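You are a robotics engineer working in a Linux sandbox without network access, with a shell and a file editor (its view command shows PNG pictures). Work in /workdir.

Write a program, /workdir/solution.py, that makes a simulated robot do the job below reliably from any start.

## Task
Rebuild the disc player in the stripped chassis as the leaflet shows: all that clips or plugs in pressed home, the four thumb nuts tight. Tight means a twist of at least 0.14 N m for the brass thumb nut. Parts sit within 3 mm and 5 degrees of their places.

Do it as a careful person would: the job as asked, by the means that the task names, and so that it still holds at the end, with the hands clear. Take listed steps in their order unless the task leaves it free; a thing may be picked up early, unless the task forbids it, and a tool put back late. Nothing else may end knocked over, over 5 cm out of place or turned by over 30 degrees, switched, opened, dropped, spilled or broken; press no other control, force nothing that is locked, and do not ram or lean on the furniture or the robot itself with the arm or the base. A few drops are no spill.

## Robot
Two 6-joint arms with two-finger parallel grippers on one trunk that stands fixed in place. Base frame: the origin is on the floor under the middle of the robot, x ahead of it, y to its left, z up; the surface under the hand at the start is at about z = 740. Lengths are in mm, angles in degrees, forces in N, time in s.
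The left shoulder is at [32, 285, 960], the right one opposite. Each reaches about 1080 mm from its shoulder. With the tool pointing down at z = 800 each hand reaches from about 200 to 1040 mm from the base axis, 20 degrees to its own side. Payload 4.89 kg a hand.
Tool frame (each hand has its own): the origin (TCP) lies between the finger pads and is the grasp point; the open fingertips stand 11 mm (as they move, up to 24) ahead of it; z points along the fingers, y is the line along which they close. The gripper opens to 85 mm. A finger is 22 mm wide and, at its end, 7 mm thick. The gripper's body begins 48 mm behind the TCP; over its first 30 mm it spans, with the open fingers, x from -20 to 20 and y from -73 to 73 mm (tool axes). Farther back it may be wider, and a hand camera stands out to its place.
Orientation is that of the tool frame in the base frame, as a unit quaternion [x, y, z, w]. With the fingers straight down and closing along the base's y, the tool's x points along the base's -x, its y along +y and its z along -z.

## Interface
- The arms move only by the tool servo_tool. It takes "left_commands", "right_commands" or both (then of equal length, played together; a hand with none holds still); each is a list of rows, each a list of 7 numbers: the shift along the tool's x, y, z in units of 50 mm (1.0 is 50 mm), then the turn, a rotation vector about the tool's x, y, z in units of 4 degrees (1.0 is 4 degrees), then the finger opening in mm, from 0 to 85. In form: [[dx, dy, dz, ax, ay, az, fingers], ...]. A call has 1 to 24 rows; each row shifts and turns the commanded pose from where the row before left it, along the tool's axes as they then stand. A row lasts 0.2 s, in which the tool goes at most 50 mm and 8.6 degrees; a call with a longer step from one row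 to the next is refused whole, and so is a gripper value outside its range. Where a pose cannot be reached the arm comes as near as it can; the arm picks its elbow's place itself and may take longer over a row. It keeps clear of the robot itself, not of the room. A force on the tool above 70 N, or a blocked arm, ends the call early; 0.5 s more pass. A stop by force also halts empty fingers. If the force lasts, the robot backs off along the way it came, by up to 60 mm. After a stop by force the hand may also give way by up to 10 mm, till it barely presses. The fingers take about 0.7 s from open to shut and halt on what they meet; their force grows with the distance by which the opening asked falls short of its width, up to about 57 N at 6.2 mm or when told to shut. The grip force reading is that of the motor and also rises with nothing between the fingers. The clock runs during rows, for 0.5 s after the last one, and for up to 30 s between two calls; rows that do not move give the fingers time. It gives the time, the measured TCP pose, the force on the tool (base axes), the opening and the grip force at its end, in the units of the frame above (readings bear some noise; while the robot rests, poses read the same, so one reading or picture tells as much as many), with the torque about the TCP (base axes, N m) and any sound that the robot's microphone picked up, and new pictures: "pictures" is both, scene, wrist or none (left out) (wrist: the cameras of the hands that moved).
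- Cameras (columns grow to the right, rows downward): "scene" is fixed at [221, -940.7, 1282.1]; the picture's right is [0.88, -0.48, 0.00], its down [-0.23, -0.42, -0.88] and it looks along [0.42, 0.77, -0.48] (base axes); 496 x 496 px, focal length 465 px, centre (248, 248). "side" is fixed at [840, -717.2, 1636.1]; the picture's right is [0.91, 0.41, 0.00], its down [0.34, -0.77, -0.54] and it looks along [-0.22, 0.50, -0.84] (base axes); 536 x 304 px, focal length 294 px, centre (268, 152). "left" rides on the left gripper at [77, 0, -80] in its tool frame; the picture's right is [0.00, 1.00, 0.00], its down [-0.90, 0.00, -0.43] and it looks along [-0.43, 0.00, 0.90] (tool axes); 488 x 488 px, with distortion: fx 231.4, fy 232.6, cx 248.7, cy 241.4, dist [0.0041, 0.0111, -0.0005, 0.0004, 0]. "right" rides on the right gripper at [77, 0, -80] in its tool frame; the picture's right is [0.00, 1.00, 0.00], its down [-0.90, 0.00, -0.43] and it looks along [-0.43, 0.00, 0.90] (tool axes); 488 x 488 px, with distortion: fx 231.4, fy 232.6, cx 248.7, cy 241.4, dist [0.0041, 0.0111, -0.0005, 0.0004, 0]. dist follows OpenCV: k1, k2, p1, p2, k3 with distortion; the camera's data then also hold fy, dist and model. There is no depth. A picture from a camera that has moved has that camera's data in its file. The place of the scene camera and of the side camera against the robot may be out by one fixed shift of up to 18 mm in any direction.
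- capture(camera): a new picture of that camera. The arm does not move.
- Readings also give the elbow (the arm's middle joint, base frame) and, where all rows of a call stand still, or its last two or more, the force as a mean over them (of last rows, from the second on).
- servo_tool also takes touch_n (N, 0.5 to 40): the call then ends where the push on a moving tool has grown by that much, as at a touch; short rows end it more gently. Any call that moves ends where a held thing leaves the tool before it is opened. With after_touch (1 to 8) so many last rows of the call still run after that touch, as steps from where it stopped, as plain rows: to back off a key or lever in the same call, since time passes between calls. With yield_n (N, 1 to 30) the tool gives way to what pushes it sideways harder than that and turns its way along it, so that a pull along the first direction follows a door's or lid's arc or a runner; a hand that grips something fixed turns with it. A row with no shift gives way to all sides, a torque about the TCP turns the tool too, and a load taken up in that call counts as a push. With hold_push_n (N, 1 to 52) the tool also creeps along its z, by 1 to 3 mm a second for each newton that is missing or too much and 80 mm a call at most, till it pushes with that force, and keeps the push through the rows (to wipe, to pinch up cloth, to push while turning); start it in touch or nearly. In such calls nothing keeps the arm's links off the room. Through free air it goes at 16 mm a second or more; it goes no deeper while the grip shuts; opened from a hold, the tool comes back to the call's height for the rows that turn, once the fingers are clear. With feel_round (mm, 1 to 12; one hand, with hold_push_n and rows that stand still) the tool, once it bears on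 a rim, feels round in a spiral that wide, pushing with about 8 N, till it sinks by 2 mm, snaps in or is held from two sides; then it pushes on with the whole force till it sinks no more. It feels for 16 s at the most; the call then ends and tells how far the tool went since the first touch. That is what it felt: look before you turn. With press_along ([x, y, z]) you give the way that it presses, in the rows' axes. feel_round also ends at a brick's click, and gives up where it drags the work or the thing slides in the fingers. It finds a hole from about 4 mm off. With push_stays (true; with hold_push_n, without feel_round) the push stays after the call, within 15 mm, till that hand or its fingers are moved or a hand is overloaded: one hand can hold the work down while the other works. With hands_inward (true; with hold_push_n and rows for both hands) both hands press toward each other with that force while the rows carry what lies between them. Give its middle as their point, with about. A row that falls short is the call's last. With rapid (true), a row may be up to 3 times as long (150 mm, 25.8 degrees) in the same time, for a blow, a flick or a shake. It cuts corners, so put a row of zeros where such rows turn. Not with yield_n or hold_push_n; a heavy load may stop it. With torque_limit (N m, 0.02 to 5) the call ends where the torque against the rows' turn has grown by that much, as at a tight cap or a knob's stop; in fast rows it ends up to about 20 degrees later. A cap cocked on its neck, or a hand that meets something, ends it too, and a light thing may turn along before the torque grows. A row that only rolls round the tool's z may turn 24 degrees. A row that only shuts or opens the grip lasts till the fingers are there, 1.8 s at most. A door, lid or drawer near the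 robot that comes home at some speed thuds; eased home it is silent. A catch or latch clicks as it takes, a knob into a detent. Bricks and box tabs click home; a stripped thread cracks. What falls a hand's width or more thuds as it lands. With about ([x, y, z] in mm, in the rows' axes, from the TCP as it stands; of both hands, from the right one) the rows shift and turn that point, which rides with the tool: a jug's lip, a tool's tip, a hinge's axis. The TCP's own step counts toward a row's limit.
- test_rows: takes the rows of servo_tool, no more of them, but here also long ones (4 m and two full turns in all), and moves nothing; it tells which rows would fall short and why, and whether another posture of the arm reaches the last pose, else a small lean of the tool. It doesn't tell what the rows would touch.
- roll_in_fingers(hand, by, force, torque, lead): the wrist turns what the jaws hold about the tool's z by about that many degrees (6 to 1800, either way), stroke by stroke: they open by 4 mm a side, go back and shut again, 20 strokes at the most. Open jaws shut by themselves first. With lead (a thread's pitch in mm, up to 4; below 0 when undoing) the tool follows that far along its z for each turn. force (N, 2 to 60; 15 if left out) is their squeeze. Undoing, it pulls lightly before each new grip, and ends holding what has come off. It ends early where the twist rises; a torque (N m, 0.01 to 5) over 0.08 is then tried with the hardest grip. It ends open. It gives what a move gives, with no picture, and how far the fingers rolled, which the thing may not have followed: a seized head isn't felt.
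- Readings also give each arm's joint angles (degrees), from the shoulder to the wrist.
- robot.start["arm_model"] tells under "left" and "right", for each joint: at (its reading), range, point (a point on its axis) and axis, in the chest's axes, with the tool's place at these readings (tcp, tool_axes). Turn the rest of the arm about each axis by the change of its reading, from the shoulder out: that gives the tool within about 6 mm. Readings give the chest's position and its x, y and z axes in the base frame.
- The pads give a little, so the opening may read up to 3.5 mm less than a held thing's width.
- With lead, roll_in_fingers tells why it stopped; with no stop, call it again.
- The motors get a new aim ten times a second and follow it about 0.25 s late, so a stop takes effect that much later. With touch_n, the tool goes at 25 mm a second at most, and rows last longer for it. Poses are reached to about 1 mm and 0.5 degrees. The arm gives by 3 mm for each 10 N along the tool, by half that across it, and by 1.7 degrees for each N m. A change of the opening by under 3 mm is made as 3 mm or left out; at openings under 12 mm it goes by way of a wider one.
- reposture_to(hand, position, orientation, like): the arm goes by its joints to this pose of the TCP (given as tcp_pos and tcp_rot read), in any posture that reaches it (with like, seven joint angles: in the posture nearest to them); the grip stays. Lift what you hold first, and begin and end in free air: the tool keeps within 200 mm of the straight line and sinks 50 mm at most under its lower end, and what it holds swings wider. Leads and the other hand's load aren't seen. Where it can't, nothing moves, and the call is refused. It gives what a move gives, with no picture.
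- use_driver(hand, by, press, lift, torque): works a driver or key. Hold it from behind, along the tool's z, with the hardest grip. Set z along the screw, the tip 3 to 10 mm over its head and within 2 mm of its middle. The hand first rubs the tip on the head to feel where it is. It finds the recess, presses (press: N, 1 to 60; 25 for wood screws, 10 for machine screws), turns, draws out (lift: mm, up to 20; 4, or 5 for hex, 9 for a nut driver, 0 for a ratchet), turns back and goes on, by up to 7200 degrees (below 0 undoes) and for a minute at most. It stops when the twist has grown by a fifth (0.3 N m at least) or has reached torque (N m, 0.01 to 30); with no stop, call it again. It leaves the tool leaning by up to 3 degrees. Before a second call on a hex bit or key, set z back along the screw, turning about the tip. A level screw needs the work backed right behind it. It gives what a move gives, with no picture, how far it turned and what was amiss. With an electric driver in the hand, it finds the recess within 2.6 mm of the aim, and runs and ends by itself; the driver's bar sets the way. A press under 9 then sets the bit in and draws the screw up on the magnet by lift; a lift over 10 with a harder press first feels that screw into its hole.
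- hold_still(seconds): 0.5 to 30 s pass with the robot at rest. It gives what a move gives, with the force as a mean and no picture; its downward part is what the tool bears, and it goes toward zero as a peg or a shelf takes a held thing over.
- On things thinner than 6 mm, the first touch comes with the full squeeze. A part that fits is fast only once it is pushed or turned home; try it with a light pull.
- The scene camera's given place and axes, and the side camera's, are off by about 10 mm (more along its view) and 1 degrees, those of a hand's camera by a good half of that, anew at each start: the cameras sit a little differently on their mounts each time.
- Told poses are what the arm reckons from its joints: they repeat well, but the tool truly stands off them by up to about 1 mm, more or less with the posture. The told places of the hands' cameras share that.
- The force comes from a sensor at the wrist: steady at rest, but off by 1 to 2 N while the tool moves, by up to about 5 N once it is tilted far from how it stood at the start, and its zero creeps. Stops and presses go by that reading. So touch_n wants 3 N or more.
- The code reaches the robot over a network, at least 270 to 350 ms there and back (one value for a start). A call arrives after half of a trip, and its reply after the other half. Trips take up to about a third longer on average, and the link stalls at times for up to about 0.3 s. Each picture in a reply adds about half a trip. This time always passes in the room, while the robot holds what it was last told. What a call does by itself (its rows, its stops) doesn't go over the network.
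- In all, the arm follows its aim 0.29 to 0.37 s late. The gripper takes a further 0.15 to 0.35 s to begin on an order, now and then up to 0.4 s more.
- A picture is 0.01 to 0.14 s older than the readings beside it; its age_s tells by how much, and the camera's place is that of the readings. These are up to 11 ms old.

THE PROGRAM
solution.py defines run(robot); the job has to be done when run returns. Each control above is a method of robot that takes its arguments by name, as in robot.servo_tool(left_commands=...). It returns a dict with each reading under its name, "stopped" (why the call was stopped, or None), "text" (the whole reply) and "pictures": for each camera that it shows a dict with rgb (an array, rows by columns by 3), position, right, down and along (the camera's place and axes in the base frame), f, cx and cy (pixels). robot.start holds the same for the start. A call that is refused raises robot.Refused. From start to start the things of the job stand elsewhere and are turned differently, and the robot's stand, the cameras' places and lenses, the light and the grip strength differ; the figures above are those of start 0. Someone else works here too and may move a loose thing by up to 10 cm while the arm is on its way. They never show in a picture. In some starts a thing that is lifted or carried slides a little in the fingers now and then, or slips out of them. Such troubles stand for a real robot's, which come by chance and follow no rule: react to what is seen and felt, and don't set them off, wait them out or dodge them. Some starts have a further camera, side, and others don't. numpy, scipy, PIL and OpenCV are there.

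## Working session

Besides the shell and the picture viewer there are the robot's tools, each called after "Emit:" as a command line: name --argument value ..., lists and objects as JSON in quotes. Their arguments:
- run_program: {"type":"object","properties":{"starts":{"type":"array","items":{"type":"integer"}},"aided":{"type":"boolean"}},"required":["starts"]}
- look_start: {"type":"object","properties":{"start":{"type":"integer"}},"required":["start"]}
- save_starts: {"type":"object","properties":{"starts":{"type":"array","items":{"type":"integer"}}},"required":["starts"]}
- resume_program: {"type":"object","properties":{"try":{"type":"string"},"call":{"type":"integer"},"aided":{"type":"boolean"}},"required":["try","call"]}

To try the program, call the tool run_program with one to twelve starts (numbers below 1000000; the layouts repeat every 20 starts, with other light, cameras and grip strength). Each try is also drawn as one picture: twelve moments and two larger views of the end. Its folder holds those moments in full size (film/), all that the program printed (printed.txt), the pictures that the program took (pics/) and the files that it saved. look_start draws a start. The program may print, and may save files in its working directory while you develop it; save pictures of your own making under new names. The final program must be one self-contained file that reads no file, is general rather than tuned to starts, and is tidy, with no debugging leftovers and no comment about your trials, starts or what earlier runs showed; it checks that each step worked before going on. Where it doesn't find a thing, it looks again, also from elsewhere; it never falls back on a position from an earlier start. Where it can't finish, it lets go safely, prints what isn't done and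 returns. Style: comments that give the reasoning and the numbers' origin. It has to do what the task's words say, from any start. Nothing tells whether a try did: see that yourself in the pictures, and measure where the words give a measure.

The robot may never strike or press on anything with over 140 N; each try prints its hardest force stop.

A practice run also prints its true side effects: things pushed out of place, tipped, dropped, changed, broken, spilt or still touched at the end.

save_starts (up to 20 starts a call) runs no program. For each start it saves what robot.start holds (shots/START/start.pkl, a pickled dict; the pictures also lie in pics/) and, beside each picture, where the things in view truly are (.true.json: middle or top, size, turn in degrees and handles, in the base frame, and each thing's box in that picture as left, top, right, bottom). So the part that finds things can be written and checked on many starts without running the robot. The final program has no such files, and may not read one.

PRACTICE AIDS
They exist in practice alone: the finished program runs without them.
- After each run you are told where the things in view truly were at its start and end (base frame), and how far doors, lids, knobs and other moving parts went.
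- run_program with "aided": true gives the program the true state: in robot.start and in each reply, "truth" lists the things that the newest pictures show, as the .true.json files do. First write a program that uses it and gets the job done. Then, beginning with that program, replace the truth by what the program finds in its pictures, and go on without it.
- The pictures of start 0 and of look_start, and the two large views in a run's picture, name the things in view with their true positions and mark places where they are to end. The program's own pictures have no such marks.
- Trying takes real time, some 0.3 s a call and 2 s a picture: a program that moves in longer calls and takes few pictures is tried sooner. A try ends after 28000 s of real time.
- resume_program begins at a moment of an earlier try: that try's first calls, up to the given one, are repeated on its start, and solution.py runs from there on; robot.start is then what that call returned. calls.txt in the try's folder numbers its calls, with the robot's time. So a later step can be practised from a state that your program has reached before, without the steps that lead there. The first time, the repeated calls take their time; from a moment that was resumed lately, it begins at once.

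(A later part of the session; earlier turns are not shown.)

```bash
cd /workdir && cat solution.py && wc -l src/*.py && cat dev/x_job.py && cat dev/all.py && ls
```

```text
exec(open('/workdir/dev/x_job.py').read())
   258 src/a_geometry.py
   132 src/b_models.py
   176 src/bb_kinds.py
   260 src/c_vision.py
   283 src/d_search.py
   168 src/e_arm.py
   108 src/f_workplace.py
   139 src/g_looking.py
   261 src/h_handling.py
   182 src/i_fitting.py
   144 src/j_job.py
  2111 total
# the whole job with logging; RESUME = (checkpoint path, first step) to go on from a checkpoint
exec(open('/workdir/dev/harness.py').read())
import builtins
def print(*a,file=None,**k):
    builtins.print(*a,file=LOG,flush=True)
TN={'front panel':'black front panel','drive':'black disc drive','decoder board':'green decoder board','mains board':'brown mains board','display':'blue display board','clamp bridge':'grey clamp bridge','cooler':'finned cooler','switch':'mains switch block','tuner':'tuner module','thumb nut':'brass thumb nut','damper':'blue rubber damper','fuse':'white ceramic fuse'}
def true_at(job,part):
    c=apply(part.place,part.kind.solid.centre);ts=[t for t in job.robot.last if t['name']==TN[part.kind.name] and 'centre' in t]
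    if not ts: return ''
    t=min(ts,key=lambda t:np.linalg.norm(np.array(t['centre'])-c));return 'truth-belief '+r1(np.array(t['centre'])-c)
def wrap_after(cls,name,after):
    f=getattr(cls,name)
    def g(self,*a,**k):
        r=f(self,*a,**k);after(self,r,*a,**k);return r
    setattr(cls,name,g)
def where(job,part): return r1(apply(inverse(job.room.frame)@part.place,part.kind.solid.centre))+' z'+r1((inverse(job.room.frame)@part.place)[:3,2])
wrap_after(Job,'choose',lambda j,p,s,*a:log('PLAN',s.name,p and f'{p.cost:.1f} {p.arm.side} open {p.opening} grip {gname(p)} -> {p.goal.kind} from {where(j,p.part)}'))
wrap_after(Job,'close_look',lambda j,r,p:log('   seen',r,where(j,p.part),true_at(j,p.part)))
def rel(arm,tool,t=''): log('     off seat',t,r1(arm.tool[:3,3]-tool[:3,3]),r1(step_of(arm.tool@inverse(tool))[3:]))
wrap_after(Job,'line_up',lambda j,r,s,p:rel(p.arm,r,'hover'))
wrap_after(Job,'sink',lambda j,r,arm,seated,*a:rel(arm,seated,f'sunk {r}'))
wrap_after(Job,'see_seated',lambda j,r,step,plan,*a:log(f'   seated {r:.1f}',true_at(j,plan.part)))
wrap_after(Job,'survey',lambda j,r:(log('frame',r1(j.room.frame[:3,3])),parts(j)))
wrap_after(Job,'look_round',lambda j,r,ps,spot:log('   look_round',[p.place is not None and where(j,p) for p in ps if not p.home]))
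wrap_after(Job,'look_again',lambda j,r,ps,h:log('   look_again',[(p.kind.name,p.place is not None) for p in ps if p.place is None]))
_co=Job.carry_out
def co(self,step):
    k=next(i for i,s in enumerate(STEPS) if s is step);save(self,f'step {k} {step.name}');SHOW[0]=1;_co(self,step)
Job.carry_out=co
def find_resume(robot):
    t=robot.start['t']
    if t<1: return None
    for f in sorted(_g.glob('/workdir/runs/*/log.txt'),reverse=True):
        d=os.path.dirname(f)
        if not os.path.exists(d+'/calls.txt'): continue
        T={int(l.split()[0]):float(l.split()[1]) for l in open(d+'/calls.txt') if l[:1].isdigit()}
        for m in re.finditer(r'CHECKPOINT (\d+) step (\d+)',open(f).read()):
            if abs(T.get(int(m[1]),-9)-t)<0.16 and os.path.exists(f'{d}/ck{m[1]}.pkl'):
                st=pickle.load(open(f'{d}/ck{m[1]}.pkl','rb'))
                if np.linalg.norm(st['arms'][1]['aim'][:3,3]-robot.start['left_tcp_pos'])+np.linalg.norm(st['arms'][-1]['aim'][:3,3]-robot.start['right_tcp_pos'])<8:
                    return f'{d}/ck{m[1]}.pkl',int(m[2]),int(m[2])+int(open('/workdir/dev/resume.txt').read())
    raise SystemExit('no checkpoint')
def run(robot):
    RESUME=find_resume(robot);log('RESUME',RESUME)
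    if RESUME: job=load(Job,robot,RESUME[0])
    else: px=Proxy(robot);job=px.job=Job(px)
    try:
        if RESUME:
            for step in STEPS[RESUME[1]:RESUME[2]]: job.carry_out(step)
        else: job.work()
    except Exception: log('GAVE UP',traceback.format_exc())
    save(job,'end');job.leave()
    left=[p.kind.name for p in job.room.parts if not p.home];log('RESULT',left);builtins.print('left',len(left),left[:1])
wrap_after(Job,'plan_drag',lambda j,r,p:log('   DRAG',r and r1((r.goal.place-r.start)[:3,3])))
wrap_after(Job,'find_wall',lambda j,r,arm,seat,hold:log('   wall felt',r1(r[:3,3]-seat[:3,3]),'F',r1(arm.force)))
import glob as _g, pickle, time, os, sys
for _f in sorted(_g.glob('/workdir/src/*.py')): exec(compile(open(_f).read(),_f,'exec'),globals())
np.set_printoptions(precision=2,suppress=True,linewidth=170)
def gname(plan):
    for d in(0,0.7,1.5,3):
        for k,g in enumerate(plan.part.kind.grips):
            if np.allclose(back(g.tool,d),plan.grip.tool) and g.width==plan.grip.width: return str(k//2)+(f'-{d}' if d else '')
data
dev
pics
runs
shots
solution.py
src
start0
t_tri.py
t_truth.py
view
```

```bash
cd /workdir && cat src/a_geometry.py src/b_models.py src/bb_kinds.py
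```

```text
import contextlib
import functools
import itertools
import re
from dataclasses import dataclass, replace

import cv2
import numpy as np
from scipy.spatial.transform import Rotation

# ---------------------------------------------------------------------------------------------
# Poses: 4 x 4 matrices, lengths in mm, angles in degrees
# ---------------------------------------------------------------------------------------------

X, Y, Z = np.eye(3)
LEVEL = np.eye(4)


def first(items):
    return items[0]


def pose(position=(0, 0, 0), rotation=None):
    matrix = np.eye(4)
    matrix[:3, 3] = position
    if rotation is not None:
        matrix[:3, :3] = rotation
    return matrix


def shift(x, y, z):
    return pose((x, y, z))


def turn(axis, degrees):
    return pose(rotation=cv2.Rodrigues(np.asarray(axis, float) * np.radians(degrees))[0])


def inverse(matrix):
    return pose(-matrix[:3, :3].T @ matrix[:3, 3], matrix[:3, :3].T)


def apply(matrix, points):
    return np.asarray(points, float) @ matrix[:3, :3].T + matrix[:3, 3]


def twist(step):
    """The pose of a small step: three shifts, then a rotation vector in degrees."""
    return pose(step[:3], cv2.Rodrigues(np.radians(np.asarray(step[3:], float)))[0])


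def step_of(matrix):
    """The reverse of twist()."""
    return np.r_[matrix[:3, 3], Rotation.from_matrix(matrix[:3, :3]).as_rotvec(degrees=True)]


def adjoint(frame):
    """Turns a small step along a frame's axes into the same step along its parent's."""
    rotation = frame[:3, :3]
    lever = np.radians(np.cross(frame[:3, 3], rotation.T).T)
    return np.block([[rotation, lever], [np.zeros((3, 3)), rotation]])


def moved(matrix, offset):
    """The pose shifted along the base axes."""
    return pose(offset) @ matrix


def apart(a, b):
    """Distance and angle between two poses."""
    step = step_of(inverse(a) @ b)
    return np.linalg.norm(step[:3]), np.linalg.norm(step[3:])


def unit(vectors):
    return vectors / np.maximum(np.linalg.norm(vectors, axis=-1, keepdims=True), 1e-9)


def swing(start, end):
    """The least rotation that takes one direction to another."""
    axis = np.cross(start, end)
    if np.linalg.norm(axis) < 1e-9 and start @ end < 0:
        axis = np.cross(start, X if abs(start[0]) < 0.9 else Y)
        return turn(unit(axis), 180)
    return turn(unit(axis), np.degrees(np.arctan2(np.linalg.norm(axis), start @ end)))


def angle(a, b):
    """Between two unit vectors."""
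    return np.degrees(np.arccos(np.clip(a @ b, -1, 1)))


def wrap(degrees):
    return (degrees + 180) % 360 - 180


# ---------------------------------------------------------------------------------------------
# Solids: unions of boxes and cylinders, for seeing and for keeping clear
# ---------------------------------------------------------------------------------------------

def box(material, x, y, z):
    return [(material, -1, *np.sort([x, y, z]).T)]


def rod(material, centre, diameter, span, axis=2):
    """A cylinder along an axis; centre holds its other two coordinates."""
    low = np.insert(np.array(centre, float) - diameter / 2, axis, min(span))
    high = np.insert(np.array(centre, float) + diameter / 2, axis, max(span))
    return [(material, axis, low, high)]


def spot(material, centre, diameter, z):
    """A hole or a printed disc in a face that looks up: only its outline matters."""
    return rod(material, centre, diameter, (z - 0.5, z + 0.1 / diameter))


def mirrored(pieces, axis=1):
    flip = np.where(np.arange(3) == axis, -1, 1)
    return pieces + [(material, along, np.minimum(low * flip, high * flip),
                      np.maximum(low * flip, high * flip))
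                     for material, along, low, high in pieces]


def across(width):
    return -width / 2, width / 2


class Solid:
    def __init__(self, pieces):
        self.pieces = pieces
        self.material = np.array([piece[0] for piece in pieces])
        self.axis, self.low, self.high = (np.array([piece[k] for piece in pieces])
                                          for k in (1, 2, 3))
        self.middle, self.half = (self.low + self.high) / 2, (self.high - self.low) / 2
        self.round = (self.axis[:, None] >= 0) & (self.axis[:, None] != np.arange(3))
        self.radius = (self.half * self.round).max(1)
        self.centre = (self.low.min(0) + self.high.max(0)) / 2
        self.size = self.high.max(0) - self.low.min(0)
        self.extent = np.linalg.norm(self.size) / 2
        self.cache = {}

    def cast(self, origin, rays):
        """Where rays first meet the solid: distance (inf for a miss), piece, and face (the
        axis of its normal, or 3 for a round side)."""
        rays = np.where(np.abs(rays) < 1e-9, 1e-9, rays)
        offset = np.atleast_2d(origin)[:, None] - self.middle
        mid, width = -offset / rays[:, None], self.half / np.abs(rays[:, None])
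        a = np.maximum((rays * rays) @ self.round.T, 1e-12)
        b = (rays[:, None] * offset * self.round).sum(2)
        root = b * b - a * ((offset * offset * self.round).sum(2) - self.radius ** 2)
        chord = np.sqrt(np.maximum(root, 0))
        is_box = self.axis < 0
        enter = np.dstack([mid - width, np.where(is_box, -np.inf, (-b - chord) / a)])
        leave = np.minimum((mid + width).min(2), np.where(is_box, np.inf, (chord - b) / a))
        first = enter.max(2)
        first = np.where((first < leave) & (first > 0), first, np.inf)
        piece, each = first.argmin(1), np.arange(len(rays))
        return first[each, piece], piece, enter[each, piece].argmax(1)

    def distance(self, points, pieces=slice(None)):
        """Signed distance of points from the solid, or from some of its pieces."""
        offset, curved = np.abs(points[:, None] - self.middle[pieces]), self.round[pieces]
        radial = np.sqrt((offset * offset * curved).sum(2)) - self.radius[pieces]
        out = np.dstack([np.where(curved, -1e3, offset - self.half[pieces]),
                         np.where(self.axis[pieces] < 0, -1e3, radial)])
        return (np.linalg.norm(np.maximum(out, 0), axis=2) + np.minimum(out.max(2), 0)).min(1)

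    def least_distance(self, points, limit):
        """The least of these distances, if under limit; what lies far apart is sifted out first."""
        reach = max(limit, 0)
        points = points[(np.abs(points - self.centre) < self.size / 2 + reach).all(1)]
        if len(points):
            near = ((self.low < points.max(0) + reach) & (self.high > points.min(0) - reach)).all(1)
            if near.any():
                return min(limit, self.distance(points, near).min())
        return limit

    def creases(self, spacing):
        """Points along every box edge and cylinder rim, with their tangents."""
        if spacing not in self.cache:
            points, tangents = [], []
            for middle, half, along, radius in zip(self.middle, self.half, self.axis, self.radius):
                for k in range(3) if along < 0 else [along]:
                    w, u, v = np.roll(np.eye(3), -k, axis=0)
                    if along < 0:
                        line = spread(half[k], spacing)[:, None] * w
                        for a, b in itertools.product((-1, 1), repeat=2):
                            points.append(middle + half * (a * u + b * v) + line)
                            tangents.append(np.tile(w, (len(line), 1)))
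                    else:
                        count = max(8, int(2 * np.pi * radius / spacing))
                        phase = np.linspace(0, 2 * np.pi, count, endpoint=False)[:, None]
                        for end in (-1, 1):
                            points.append(middle + end * half * w
                                          + radius * (np.cos(phase) * u + np.sin(phase) * v))
                            tangents.append(np.cos(phase) * v - np.sin(phase) * u)
            self.cache[spacing] = np.vstack(points), np.vstack(tangents)
        return self.cache[spacing]

    def bottom(self, place):
        """The height of the lowest point, with the solid at this pose."""
        return apply(place, self.creases(1)[0])[:, 2].min()

    def outline(self, eye, spacing):
        """Points on the edges that show from an eye, with their tangents: creases, and the two
        lines along which each cylinder's side turns away."""
        points, tangents = ([each] for each in self.creases(spacing))
        for i in np.flatnonzero(self.axis >= 0):
            w = np.eye(3)[self.axis[i]]
            toward = (eye - self.middle[i]) * self.round[i]
            sine = self.radius[i] / max(np.linalg.norm(toward), 1e-9)
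            line = spread(self.half[i] @ w, spacing)[:, None] * w
            for side in (-1, 1) if sine < 1 else ():
                out = unit(toward) * sine + side * np.cross(w, unit(toward)) * np.sqrt(1 - sine ** 2)
                points.append(self.middle[i] + self.radius[i] * out + line)
                tangents.append(np.tile(w, (len(line), 1)))
        points, tangents = np.vstack(points), np.vstack(tangents)
        # Two rays pass the edge by a hair: it shows if one of them ends there, and if they
        # end on different faces, depths or materials.
        depth, aside = np.linalg.norm(points - eye, axis=1), np.cross(unit(points - eye), tangents)
        (d1, piece1, face1), (d2, piece2, face2) = (
            self.cast(eye, unit(points + side * 0.004 * unit(aside) - eye)) for side in (-1, 1))
        d1, d2 = np.minimum(d1, 1e4), np.minimum(d2, 1e4)
        keep = (np.abs(np.minimum(d1, d2) - depth) < 0.5) & (np.linalg.norm(aside, axis=1) > 0.25)
        keep &= (np.abs(d1 - d2) > 0.7) | (face1 != face2) | (self.material[piece1] != self.material[piece2])
        return points[keep], tangents[keep]


def spread(half, spacing):
    """Even steps from -half to half, short of the ends; none on a line under 2 mm."""
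    count = max(1, round(2 * half / spacing)) if half >= 1 else 0
    return half * (2 * (np.arange(count) + 0.5) / max(count, 1) - 1)


def first_hit(things, origin, rays):
    """Distance along each unit ray to the nearest of the things, given as (solid, pose)."""
    nearest = np.full(len(rays), np.inf)
    for solid, place in things:
        back = inverse(place)
        start, local = apply(back, origin), rays @ back[:3, :3].T
        near = np.linalg.norm(np.cross(solid.centre - start, local), axis=1) < solid.extent
        if near.any():
            nearest[near] = np.minimum(nearest[near], solid.cast(start, local[near])[0])
    return nearest


def clearance(a, b, limit):
    """The gap between two things given as (solid, pose), exact up to limit.

    The nearest points of two such solids lie on a crease of one of them."""
    gap = limit
    if (np.linalg.norm(apply(a[1], a[0].centre) - apply(b[1], b[0].centre))
            > a[0].extent + b[0].extent + limit):
        return gap
    for (one, here), (other, there) in ((a, b), (b, a)):
        if one.extent < 400:  # the furniture's long creases would only cost time
            gap = other.least_distance(apply(inverse(there) @ here, one.creases(3)[0]), gap)
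    return gap
# ---------------------------------------------------------------------------------------------
# The hand, the workplace and the parts. Sizes that the task does not give were measured in
# the hand cameras' pictures, to about 0.3 mm.
# ---------------------------------------------------------------------------------------------

def fingertip(opening):
    """How far the fingertips stand ahead of the TCP: 11 mm when open, and more as their
    57.5 mm links swing in."""
    return np.sqrt(57.5 ** 2 - (opening / 2 - 5.7) ** 2) - 33


def pads(opening):
    """The finger pads, true enough to measure by: rubber on a pale core, with round corners."""
    face, tip, pieces = opening / 2, fingertip(opening), []
    for material, span in (("rubber", (face, face + 1.3)), ("core", (face + 1.3, face + 6.5))):
        pieces += (box(material, (-11, 11), span, (tip - 37.5, tip - 4.5))
                   + box(material, (-6.5, 6.5), span, (tip - 37.5, tip))
                   + mirrored(rod(material, (6.5, tip - 4.5), 9, span, axis=1), axis=0))
    return Solid(mirrored(pieces))


@functools.cache
def hand(opening):
    """The room that the hand takes up, in the tool frame; opening in whole millimetres."""
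    face, tip = opening / 2, fingertip(opening)
    finger = (box("", (-11, 11), (face, face + 7), (tip - 38, tip))
              + box("", (-8, 8), (face + 7, face + 13), (tip - 40, tip - 4))
              + box("", (-15, 15), (face, face + 31), (tip - 60, tip - 39))
              + box("", (-20, 20), (0, face + 31), (-70, -47))
              + box("", (-20, 20), (0, 60 + opening / 6), (-105, min(tip - 75, -55))))
    return Solid(mirrored(finger) + rod("", (0, 0), 78, (-200, -84))
                 + box("", (-58, -30), (-20, 20), (-127, -76))  # connector
                 + box("", (30, 70), (-7, 7), (-127, -97))  # the camera's stalk
                 + box("", (63, 100), (-15, 15), (-118, -76)))  # the camera


# The player's frame: origin on the mat under the middle of the chassis, x toward the rear
# wall, y toward the mains board. Each part's own frame lies as the part does in the player.
BENCH, MAT_THICKNESS, FLOOR = 740, 8, 15
DECKS = FLOOR, 24.5, 34  # where a dropped part may lie in the chassis: floor, boards, drive
MAT = np.array([[-115, -440], [205, 440]])
STUDS = [(64, 64), (64, -48), (-48, 64), (-48, -48)]


def peg(centre, diameter, base, shoulder, top):
    """A post with a snap peg on it."""
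    return rod("white", centre, diameter, (base, shoulder)) + rod("white", centre, 3.5, (shoulder, top))


CHASSIS = Solid(
    box("steel", (-100, 100), across(361), (11.5, FLOOR))
    + mirrored(box("steel", (-100, 100), (178.1, 180.5), (FLOOR, 59))
               + box("steel", (-100, -96.7), (169, 178.1), (FLOOR, 45.3))  # the panel's ribs
               + box("steel", (-85.6, -82), (169, 178.1), (FLOOR, 45.3)))
    + box("steel", (97.6, 100), (-180.5, 122.5), (FLOOR, 59))  # the rear wall and its notch
    + box("steel", (97.6, 100), (122.5, 153.7), (FLOOR, 28.8))
    + box("steel", (97.6, 100), (153.7, 180.5), (FLOOR, 59))
    + sum((peg(centre, 8, FLOOR, 22.5, 29) for centre in
           [*itertools.product((-46, 50), (-91, -165)), *itertools.product((-50, 52), (111, 165))]), [])
    + sum((rod("metal", centre, 5, (FLOOR, 44)) for centre in STUDS), [])
    + sum((box("black", x, y, (FLOOR, 35.4)) for x in ((-74.5, -71.25), (-68.75, -65.5))
           for y in ((-73, -62), (-170, -159))), []))  # the display's guides

# The workplace is furnished round the chassis: mat, bench, wall, shelf, the foam holders that
# the parts come in, and the leaflet on its stand, which is an A3 sheet that leans back.
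GROUND = Solid(box("mat", *MAT.T, (-MAT_THICKNESS, 0))
               + box("wood", (-385, 420), (-900, 550), (-60, -MAT_THICKNESS)))
FURNITURE = Solid(box("", (415, 600), (-900, 900), (-60, 900)) + box("", (-1100, -96), (622, 900), (-60, 900)))
< truncated lines 327-328 >
...oss(422), (-6, 300)) + box("paper", (12, 150), across(422), (-6, 200)))
LEAFLET_PLACE = shift(220, 0, -3) @ turn(Y, 30)
TUNER_HOLDER = shift(85.5, -312, 8)
HOLDERS = Solid(
    box("pink", (67, 104), (-316, -308), (0, 8))  # for the tuner
    + sum((box("pink", x, y, (0, 20)) for x in ((144, 152), (154, 162))  # the display
           for y in ((-420, -410), (-334, -324))), [])
    + sum((box("pink", x, y, (0, 12)) for x in ((143.7, 151.7), (162.3, 170.3))  # the panel
           for y in ((-100, -80), (160, 180))), [])
    + sum((box("pink", x, y, (0, top)) for x, top in (((172, 176.5), 13), ((176.5, 183.5), 8), ((183.5, 188), 13))
           for y in ((275.5, 280.5), (299.5, 304.5))), []))  # and the fuse


def eyelets(xs, y):
    return mirrored(sum((spot("pad", (x, y), 8.8, 1.6) + spot("hole", (x, y), 4.5, 1.6) for x in xs), []))


DECODER = Solid(
    box("green", across(130), across(88), (0, 1.6)) + eyelets((-58, 38), 37)
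    + rod("navy", (0, 0), 20, (1.6, 27.6)) + spot("metal", (0, 0), 15.3, 27.6)  # capacitor
    + box("black", (-50, -26), (-11, 15), (1.6, 4.6))  # chip
    + peg((-38, 24), 7, 1.6, 4.4, 11.3) + peg((-38, -20), 7, 1.6, 4.4, 11.3)
    + box("black", (-12, 24.7), (-34.9, -27.1), (1.6, 9.3))  # the tuner's socket
    + box("black", (50.3, 63.3), (-28, 36), (1.6, 15.7)))  # jacks
MAINS = Solid(
    box("brown", across(130), across(68), (0, 1.6)) + eyelets((-58, 44), 27)
    + box("yellow", (-9.8, 17.6), across(25.6), (1.6, 27))  # transformer
    + box("black", (-1, 9), across(26.2), (1.6, 27.3))
    + rod("black", (47, 0), 19.5, (1.6, 21.6)) + spot("metal", (47, 0), 15, 21.6)  # capacitor
    + mirrored(box("metal", (-44.7, -35.3), (10.4, 17.2), (1.6, 13.7))))  # fuse clips
SWITCH = Solid(
    mirrored(box("black", (1.7, 5.25), across(37.8), (0, 27.8)), axis=0)  # flanges
    + box("black", across(10.5), across(30), (0, 27.8))
    + box("black", (-19.6, -5.25), across(23.6), (0, 23.6))
    + box("red", (5.25, 7.4), across(15.8), (8, 21)))
FUSE = Solid(rod("white", (0, 0), 5.6, (-10, 10), axis=1) + mirrored(rod("metal", (0, 0), 5.9, (10, 16), axis=1)))
TUNER = Solid(
    box("metal", across(42), across(11.6), (0, 26.6))
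    + box("metal", (-15, 3), across(2), (-6.6, 0)) + box("metal", (8.5, 15.5), across(2), (-6.6, 0))
    + rod("brass", (0, 18), 7.7, (21, 30), axis=0))
COOLER = Solid(
    box("metal", across(28), across(54), (0, 2.8)) + mirrored(spot("hole", (0, 22), 4.5, 2.8))
    + sum((box("metal", across(28), 4.75 * k + np.array(across(1.5)), (2.8, 21)) for k in range(-3, 4)), []))
DAMPER = Solid(rod("blue", (0, 0), 15.6, (0.2, 11.8)) + rod("hole", (0, 0), 4.8, (0.18, 11.82)))
DRIVE = Solid(
    box("black", across(136), across(136), (0, 7))
    + mirrored(mirrored(spot("hole", (56, 56), 6, 7)), axis=0)
    + rod("black", (0, 0), 23.7, (7, 17)) + rod("black", (0, 0), 28.3, (17, 21))  # motor, turntable
    + rod("brass", (0, 0), 12, (21, 23)) + rod("white", (-34, 30), 27, (7, 8.2))  # hub, gear
    + box("metal", (26, 52), across(26), (7, 14)) + box("metal", (-68, -64), across(75.4), (7, 14.7))
    + mirrored(rod("black", (0, 62), 9.8, (7, 23.5)) + rod("black", (0, 62), 3.5, (23.5, 31))))
NUT = Solid(rod("brass", (0, 0), 19.2, (3.5, 12.7)) + rod("brass", (0, 0), 11.5, (0, 3.5))
            + rod("hole", (0, 0), 5, (-0.02, 12.72)))
BRIDGE = Solid(
    box("black", across(23.6), across(138), (0, 4)) + mirrored(spot("hole", (0, 62), 4.6, 4))
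    + mirrored(box("black", (9.6, 11.8), across(107.5), (4, 8)), axis=0)
    + rod("black", (0, 0), 31.8, (4, 14)) + spot("white", (0, 0), 21.7, 14) + spot("black", (0, 0), 5.8, 14))
DISPLAY = Solid(box("blue", across(1.6), across(100), (0, 36)) + box("glass", (-8.6, -0.8), across(71.6), (12, 32.3)))
BUTTONS = [(y, 24.3) for y in (93, 106, 119, 146)]
PANEL = Solid(
    box("black", across(10), across(355), (0, 46))
    + box("slot", (-5.02, -4.5), (-53.6, 69.6), (24.4, 35.6)) + box("slot", (-5.02, -4.5), (-157, -75), (15.3, 37))
    + sum((rod("button", centre, 10.5, (-5.02, -4.5), axis=0) for centre in BUTTONS), []))
# ---------------------------------------------------------------------------------------------
# The kinds of part: how each may lie, how it is held and how it goes in
# ---------------------------------------------------------------------------------------------

@dataclass(eq=False)
class Grip:
    tool: np.ndarray  # the tool's pose in the part's frame
    width: float
    cost: float
    seats: bool  # whether the part may be put in with it, or only be turned over
    short: float  # how far over its goal the part is let go, since the fingers cannot follow
    spare: float  # how much less deep it still holds


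def grips(tip, closings, width, along=-Z, cost=0, seats=True, short=0, aside=(), spare=3):
    """Grips with the fingertips at this point and the fingers along this direction, that close
    along one of these lines; the camera may be on either side. Where room is short, the
    fingers may also stand aside by one of these distances."""
    along, found = unit(np.array(along, float)), []
    for closing, offset in itertools.product(closings, (0, *aside)):
        centre = tip - along * fingertip(width) + offset * np.cross(closing, along)
        found += [Grip(pose(centre, np.c_[np.cross(line, along), line, along]), width, cost + abs(offset) / 8, seats, short, spare)
                  for line in (closing, -closing)]
    return found


@dataclass(eq=False)
class Kind:
    name: str
    solid: Solid
    side: int  # where it is looked for first: 1 left of the chassis, -1 right of it, 0 behind
    rests: list  # how it may lie: (rotation, the turn about z after which it looks the same)
    grips: list
    entry: float  # how far over its seat it first meets its pegs, studs or guides
    catch: float = 0  # how far over its seat its clips or its thread hold it up; 0: it has none
    top: tuple = ()  # where the shut fingers press it, and the lines along which they may close
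    twins: list = ()  # turns about its middle after which it fits its seat as before
    spin: object = None  # the axis of a round part
    leans: tuple = ()  # by how much it may lean across the mat's edge
    bases: tuple = (-8, 0)  # it lies on the bench or on the mat

    def alike(self, place):
        """This pose and its twins."""
        middle = pose(self.solid.centre)
        return [place] + [place @ middle @ twin @ inverse(middle) for twin in self.twins]

    def nearest(self, place, other):
        """Of all the poses that look like place, the one that is turned most nearly like other."""
        poses = self.alike(place)
        if self.spin is not None:
            poses = [pose(each[:3, 3], swing(other[:3, :3] @ self.spin, each[:3, :3] @ self.spin)[:3, :3]
                          @ other[:3, :3]) for each in poses]
        return min(poses, key=lambda each: apart(each, other)[1])

    def spun(self, place, step, ahead=X):
        """This pose, its twins and, for a round part, their turns about its axis. The first turn
        has its x downward or, if the axis stands nearly upright, ahead."""
        if self.spin is None:
            return self.alike(place)
        poses = []
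        for each in self.alike(place):
            toward = each[:3, :3].T @ (ahead if abs(each[2, :3] @ self.spin) > 0.97 else -Z)
            phase = np.degrees(np.arctan2(toward @ np.cross(self.spin, X), toward @ X))
            poses += [each @ turn(self.spin, phase + k) for k in np.arange(0, 360, step)]
        return poses

    def tumbled(self, place):
        """A round part at the same spot with its axis in all directions, 45 degrees apart."""
        axes = [unit(np.array(axis, float)) for axis in itertools.product((1, 0, -1), repeat=3) if any(axis)]
        return [pose(apply(place, self.solid.centre)) @ swing(Z, axis) @ pose(-self.solid.centre)
                for axis in axes[:13 if self.twins else 26]]

    def mistakes(self, place):
        """This pose and the one most easily taken for it from afar: end for end."""
        if self.twins:
            return [place]
        middle = pose(apply(place, self.solid.centre))
        return [place, middle @ turn(X if abs(place[2, 2]) > 0.7 and self.spin is Z else Z, 180) @ inverse(middle) @ place]

    def settled(self, place, mat):
        """The pose laid flat on the nearest surface, or None if it is too far from that."""
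        ups = [place[:3, :3] @ rest[2, :3] for rest, _ in self.rests]
        if self.spin is not None:
            axis = place[:3, :3] @ self.spin
            ups = [np.sign(axis[2]) * axis] * (self.spin is Z) + [unit(Z - axis * axis[2])]
        up = max(ups, key=lambda each: each[2])
        middle = pose(apply(place, self.solid.centre))
        flat = middle @ swing(up, Z) @ inverse(middle) @ place
        drop = min(np.add(self.bases + DECKS, mat - self.solid.bottom(flat)), key=abs)
        return moved(flat, drop * Z) if angle(up, Z) < 10 and abs(drop) < 3 else None

    def apart(self, a, b):
        middle = pose(self.solid.centre)
        return apart(self.nearest(a, b) @ middle, b @ middle)


ALL_ROUND = [turn(Z, degrees)[:3, 0] for degrees in range(0, 180, 15)]
HALF_TURN = turn(Z, 180)
UPRIGHT, ON_A_SIDE = [(LEVEL, 360)], [(turn(X, 90), 360), (turn(X, -90), 360)]
# A part that lies on its side is taken with the fingers at 45 degrees, a corner of each pad
# 1 mm over the ground: when the part stands up, they lean as far the other way.
KINDS = {kind.name: kind for kind in [  # large ones first: once found, they cannot pass for small ones
    Kind("front panel", PANEL, 0, UPRIGHT, grips((0, 0, 30), [X], 10),
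         entry=44, top=((0, 0, 46), [X, Y]), bases=(0,)),
    Kind("drive", DRIVE, 1, UPRIGHT, grips((0, 0, 15.5), ALL_ROUND, 28.3), entry=17),
    Kind("decoder board", DECODER, -1, UPRIGHT, grips((0, 0, 12), ALL_ROUND, 20),
         entry=6.5, catch=1.5, top=((0, 0, 27.6), ALL_ROUND)),
    Kind("mains board", MAINS, 1, UPRIGHT, grips((3.9, 0, 11), [Y], 26.2) + grips((3.9, 0, 11), [X], 27.4),
         entry=6.5, catch=1.5, top=((3.9, 0, 27.3), ALL_ROUND)),
    Kind("display", DISPLAY, -1, UPRIGHT + [(turn(Y, 90), 360), (turn(Y, -90), 360)],
         grips((-3.9, 0, 23), [X], 9.4) + grips((-9.6, 0, 14.4), [Y], 71.6, (1, 0, -1), short=10)
         + grips((-1.8, 0, 22.2), [Z], 20.3, X, seats=False, aside=(-20, 20)),
         entry=20.4, top=((0, 0, 36), [Y]), leans=(10,)),
    Kind("clamp bridge", BRIDGE, -1, [(LEVEL, 180)],
         grips((0, 0, 5), [X], 31.8) + grips((0, 0, 9), ALL_ROUND, 31.8, cost=0.7)
         + grips((5.5, 0, 8.8), [Y], 31.8, (0.3, 0, -1), seats=False),
         entry=7.5, catch=2.5, top=((0, 0, 14), ALL_ROUND), twins=[HALF_TURN], leans=(8, 18, 30)),
    Kind("cooler", COOLER, -1, [(LEVEL, 180), (turn(Y, 90), 360)],
         grips((0, 0, 9), [Y], 30) + grips((0, 0, 9), [X], 28, cost=0.5)
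         + grips((0, 0, 11), [Y], 30, (0.36, 0, -1), seats=False) + grips((0, 0, 11), [X], 28, (0, 0.36, -1), seats=False)
         + grips((3, 0, 11.5), [Y], 30, (1, 0, -1), seats=False, cost=1),
         entry=6.7, catch=1.5, top=((0, 0, 21), [X, Y]), twins=[HALF_TURN], leans=(18,)),
    Kind("switch", SWITCH, 1, UPRIGHT + ON_A_SIDE + [(turn(Y, -90), 360)], 
         grips((-17.5, 0, 9), [Y], 23.6) + grips((-17.5, 0, 16), [Y], 23.6, cost=0.5)
         + grips((-17, 0, 13), [Y], 23.6, (0.36, 0, -1), seats=False)
         + grips((-4, 0, 10), [Y], 37.8, (-1, 0, -1), seats=False, cost=1)
         + sum((grips((0, 0, 16), [Y], 37.8, (way * 0.36, 0, -1), seats=False)
                + grips((0, way * 23.5, 15), [X], 10.5, (0, -way * 0.36, -1), seats=False, cost=1)
                + grips((0, way * 13, 24), [X], 10.5, (0, -way, -1), seats=False, cost=2)
                + grips((0, way * 26.5, 17), [X], 10.5, (0, way * 0.36, -1), seats=False, cost=1) for way in (-1, 1)), []),
         entry=30.2, leans=(20,)),
    Kind("tuner", TUNER, -1, UPRIGHT + ON_A_SIDE,
         grips((-3, 0, 23.5), [Y], 11.6)  # held by its ends it would pivot on the socket's rim
         + sum((grips((4.5, way * 3, 10.2), [X], 51, (0, -way, -1), seats=False)
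                + grips((4.5, way * 3, 18), [X], 51, way * Y, seats=False) for way in (-1, 1)), []),
         entry=6.6, catch=4, top=((0, 0, 26.6), [X, Y]), leans=(15,), bases=(-8, 0, 1.4)),
    Kind("thumb nut", NUT, -1, [(LEVEL, 0), (turn(X, 180), 0), (turn(X, 90), 360)],
         grips((0, 0, 4.6), [Y], 19.2, short=3.8)  # any lower, the fingers would meet the drive's bar
         + grips((0, 0, 8.5), [Y], 19.2, seats=False) + grips((5, 0, 5), [Y], 19.2, seats=False)
         + grips((0.8, 0, 5.5), [Y], 19.2, (1, 0, -1), seats=False, short=3)
         + grips((5, 0, 5.2), [Y], 19.2, (1, 0, 1), seats=False, short=3.5)
         + grips((3, 0, 6.4), [Z], 12.8, X, seats=False, aside=(-6, 6)),
         entry=10, catch=5.3, spin=Z, leans=(30,)),
    Kind("damper", DAMPER, 1, [(LEVEL, 0), (turn(X, 90), 180)],
         grips((0, 0, 3), [Y], 16, aside=(5, 8)) + grips((1, 0, 4.5), [Y], 16, (0.36, 0, -1), cost=0.5)
         + grips((6, 0, 5.5), [Y], 16, (0.27, 0, -1), seats=False) + grips((4, 0, 6), [Y], 16, X, seats=False, aside=(6,))
         + grips((-0.8, 0, 4), [Y], 16, (1, 0, -1), seats=False, short=4.5)
         + grips((3, 0, 12.5), [Y], 16, (1, 0, 0.36), seats=False) + grips((3, 0, 15), [Y], 16, (1, 0, 0.36), seats=False, cost=1)
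         + grips((5, 0, 6), [Z], 12, X, seats=False, aside=(-6, 6))
         + grips((-1, 0, 6), [Z], 12, X, seats=False, cost=1, aside=(-6, 6)),
         entry=29, twins=[turn(X, 180)], spin=Z, leans=(30,)),
    Kind("fuse", FUSE, 1, [(LEVEL, 180)],
         # Held by the upper half of its ends, it can dip into its clips before the pads land on them.
         grips((0, 0, 0), [Y], 32, short=2.7, aside=(5, 8), spare=0.7)
         + grips((10, 0, -1.5), [Y], 32, seats=False, cost=2, spare=0.7)
         + grips((0, 0, -2), [X], 5.8, seats=False, aside=(8, 16, 19, 22), spare=0.7)
         + grips((0, 19, -1), [X], 5.8, (0, 0.2, -1), seats=False, cost=2.5, spare=0),
         entry=7, catch=3, top=((0, 0, 2.8), [Y]), twins=[HALF_TURN], spin=Y, leans=(15,), bases=(-8, 0, 8)),
]}


@dataclass
class Step:
    name: str
    carrier: str  # what the part sits on
    seat: tuple  # where, in the carrier's frame


# The leaflet's steps in their order.
STEPS = ([Step("decoder board", "chassis", (12, -128, 22.9)), Step("mains board", "chassis", (8, 138, 22.9)),
          Step("switch", "chassis", (98.8, 138.1, 29.2)), Step("fuse", "mains board", (-40, 0, 10.6)),
          Step("tuner", "decoder board", (6.35, -31, 9.3)), Step("cooler", "decoder board", (-38, 2, 4.8))]
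         + [Step("damper", "chassis", (*stud, FLOOR)) for stud in STUDS] + [Step("drive", "chassis", (8, 8, 27))]
         + [Step("thumb nut", "chassis", (*stud, 34)) for stud in STUDS]
         + [Step("clamp bridge", "drive", (0, 0, 23.5)), Step("display", "chassis", (-70, -116, FLOOR)),
            Step("front panel", "chassis", (-91, 0, FLOOR))])
```

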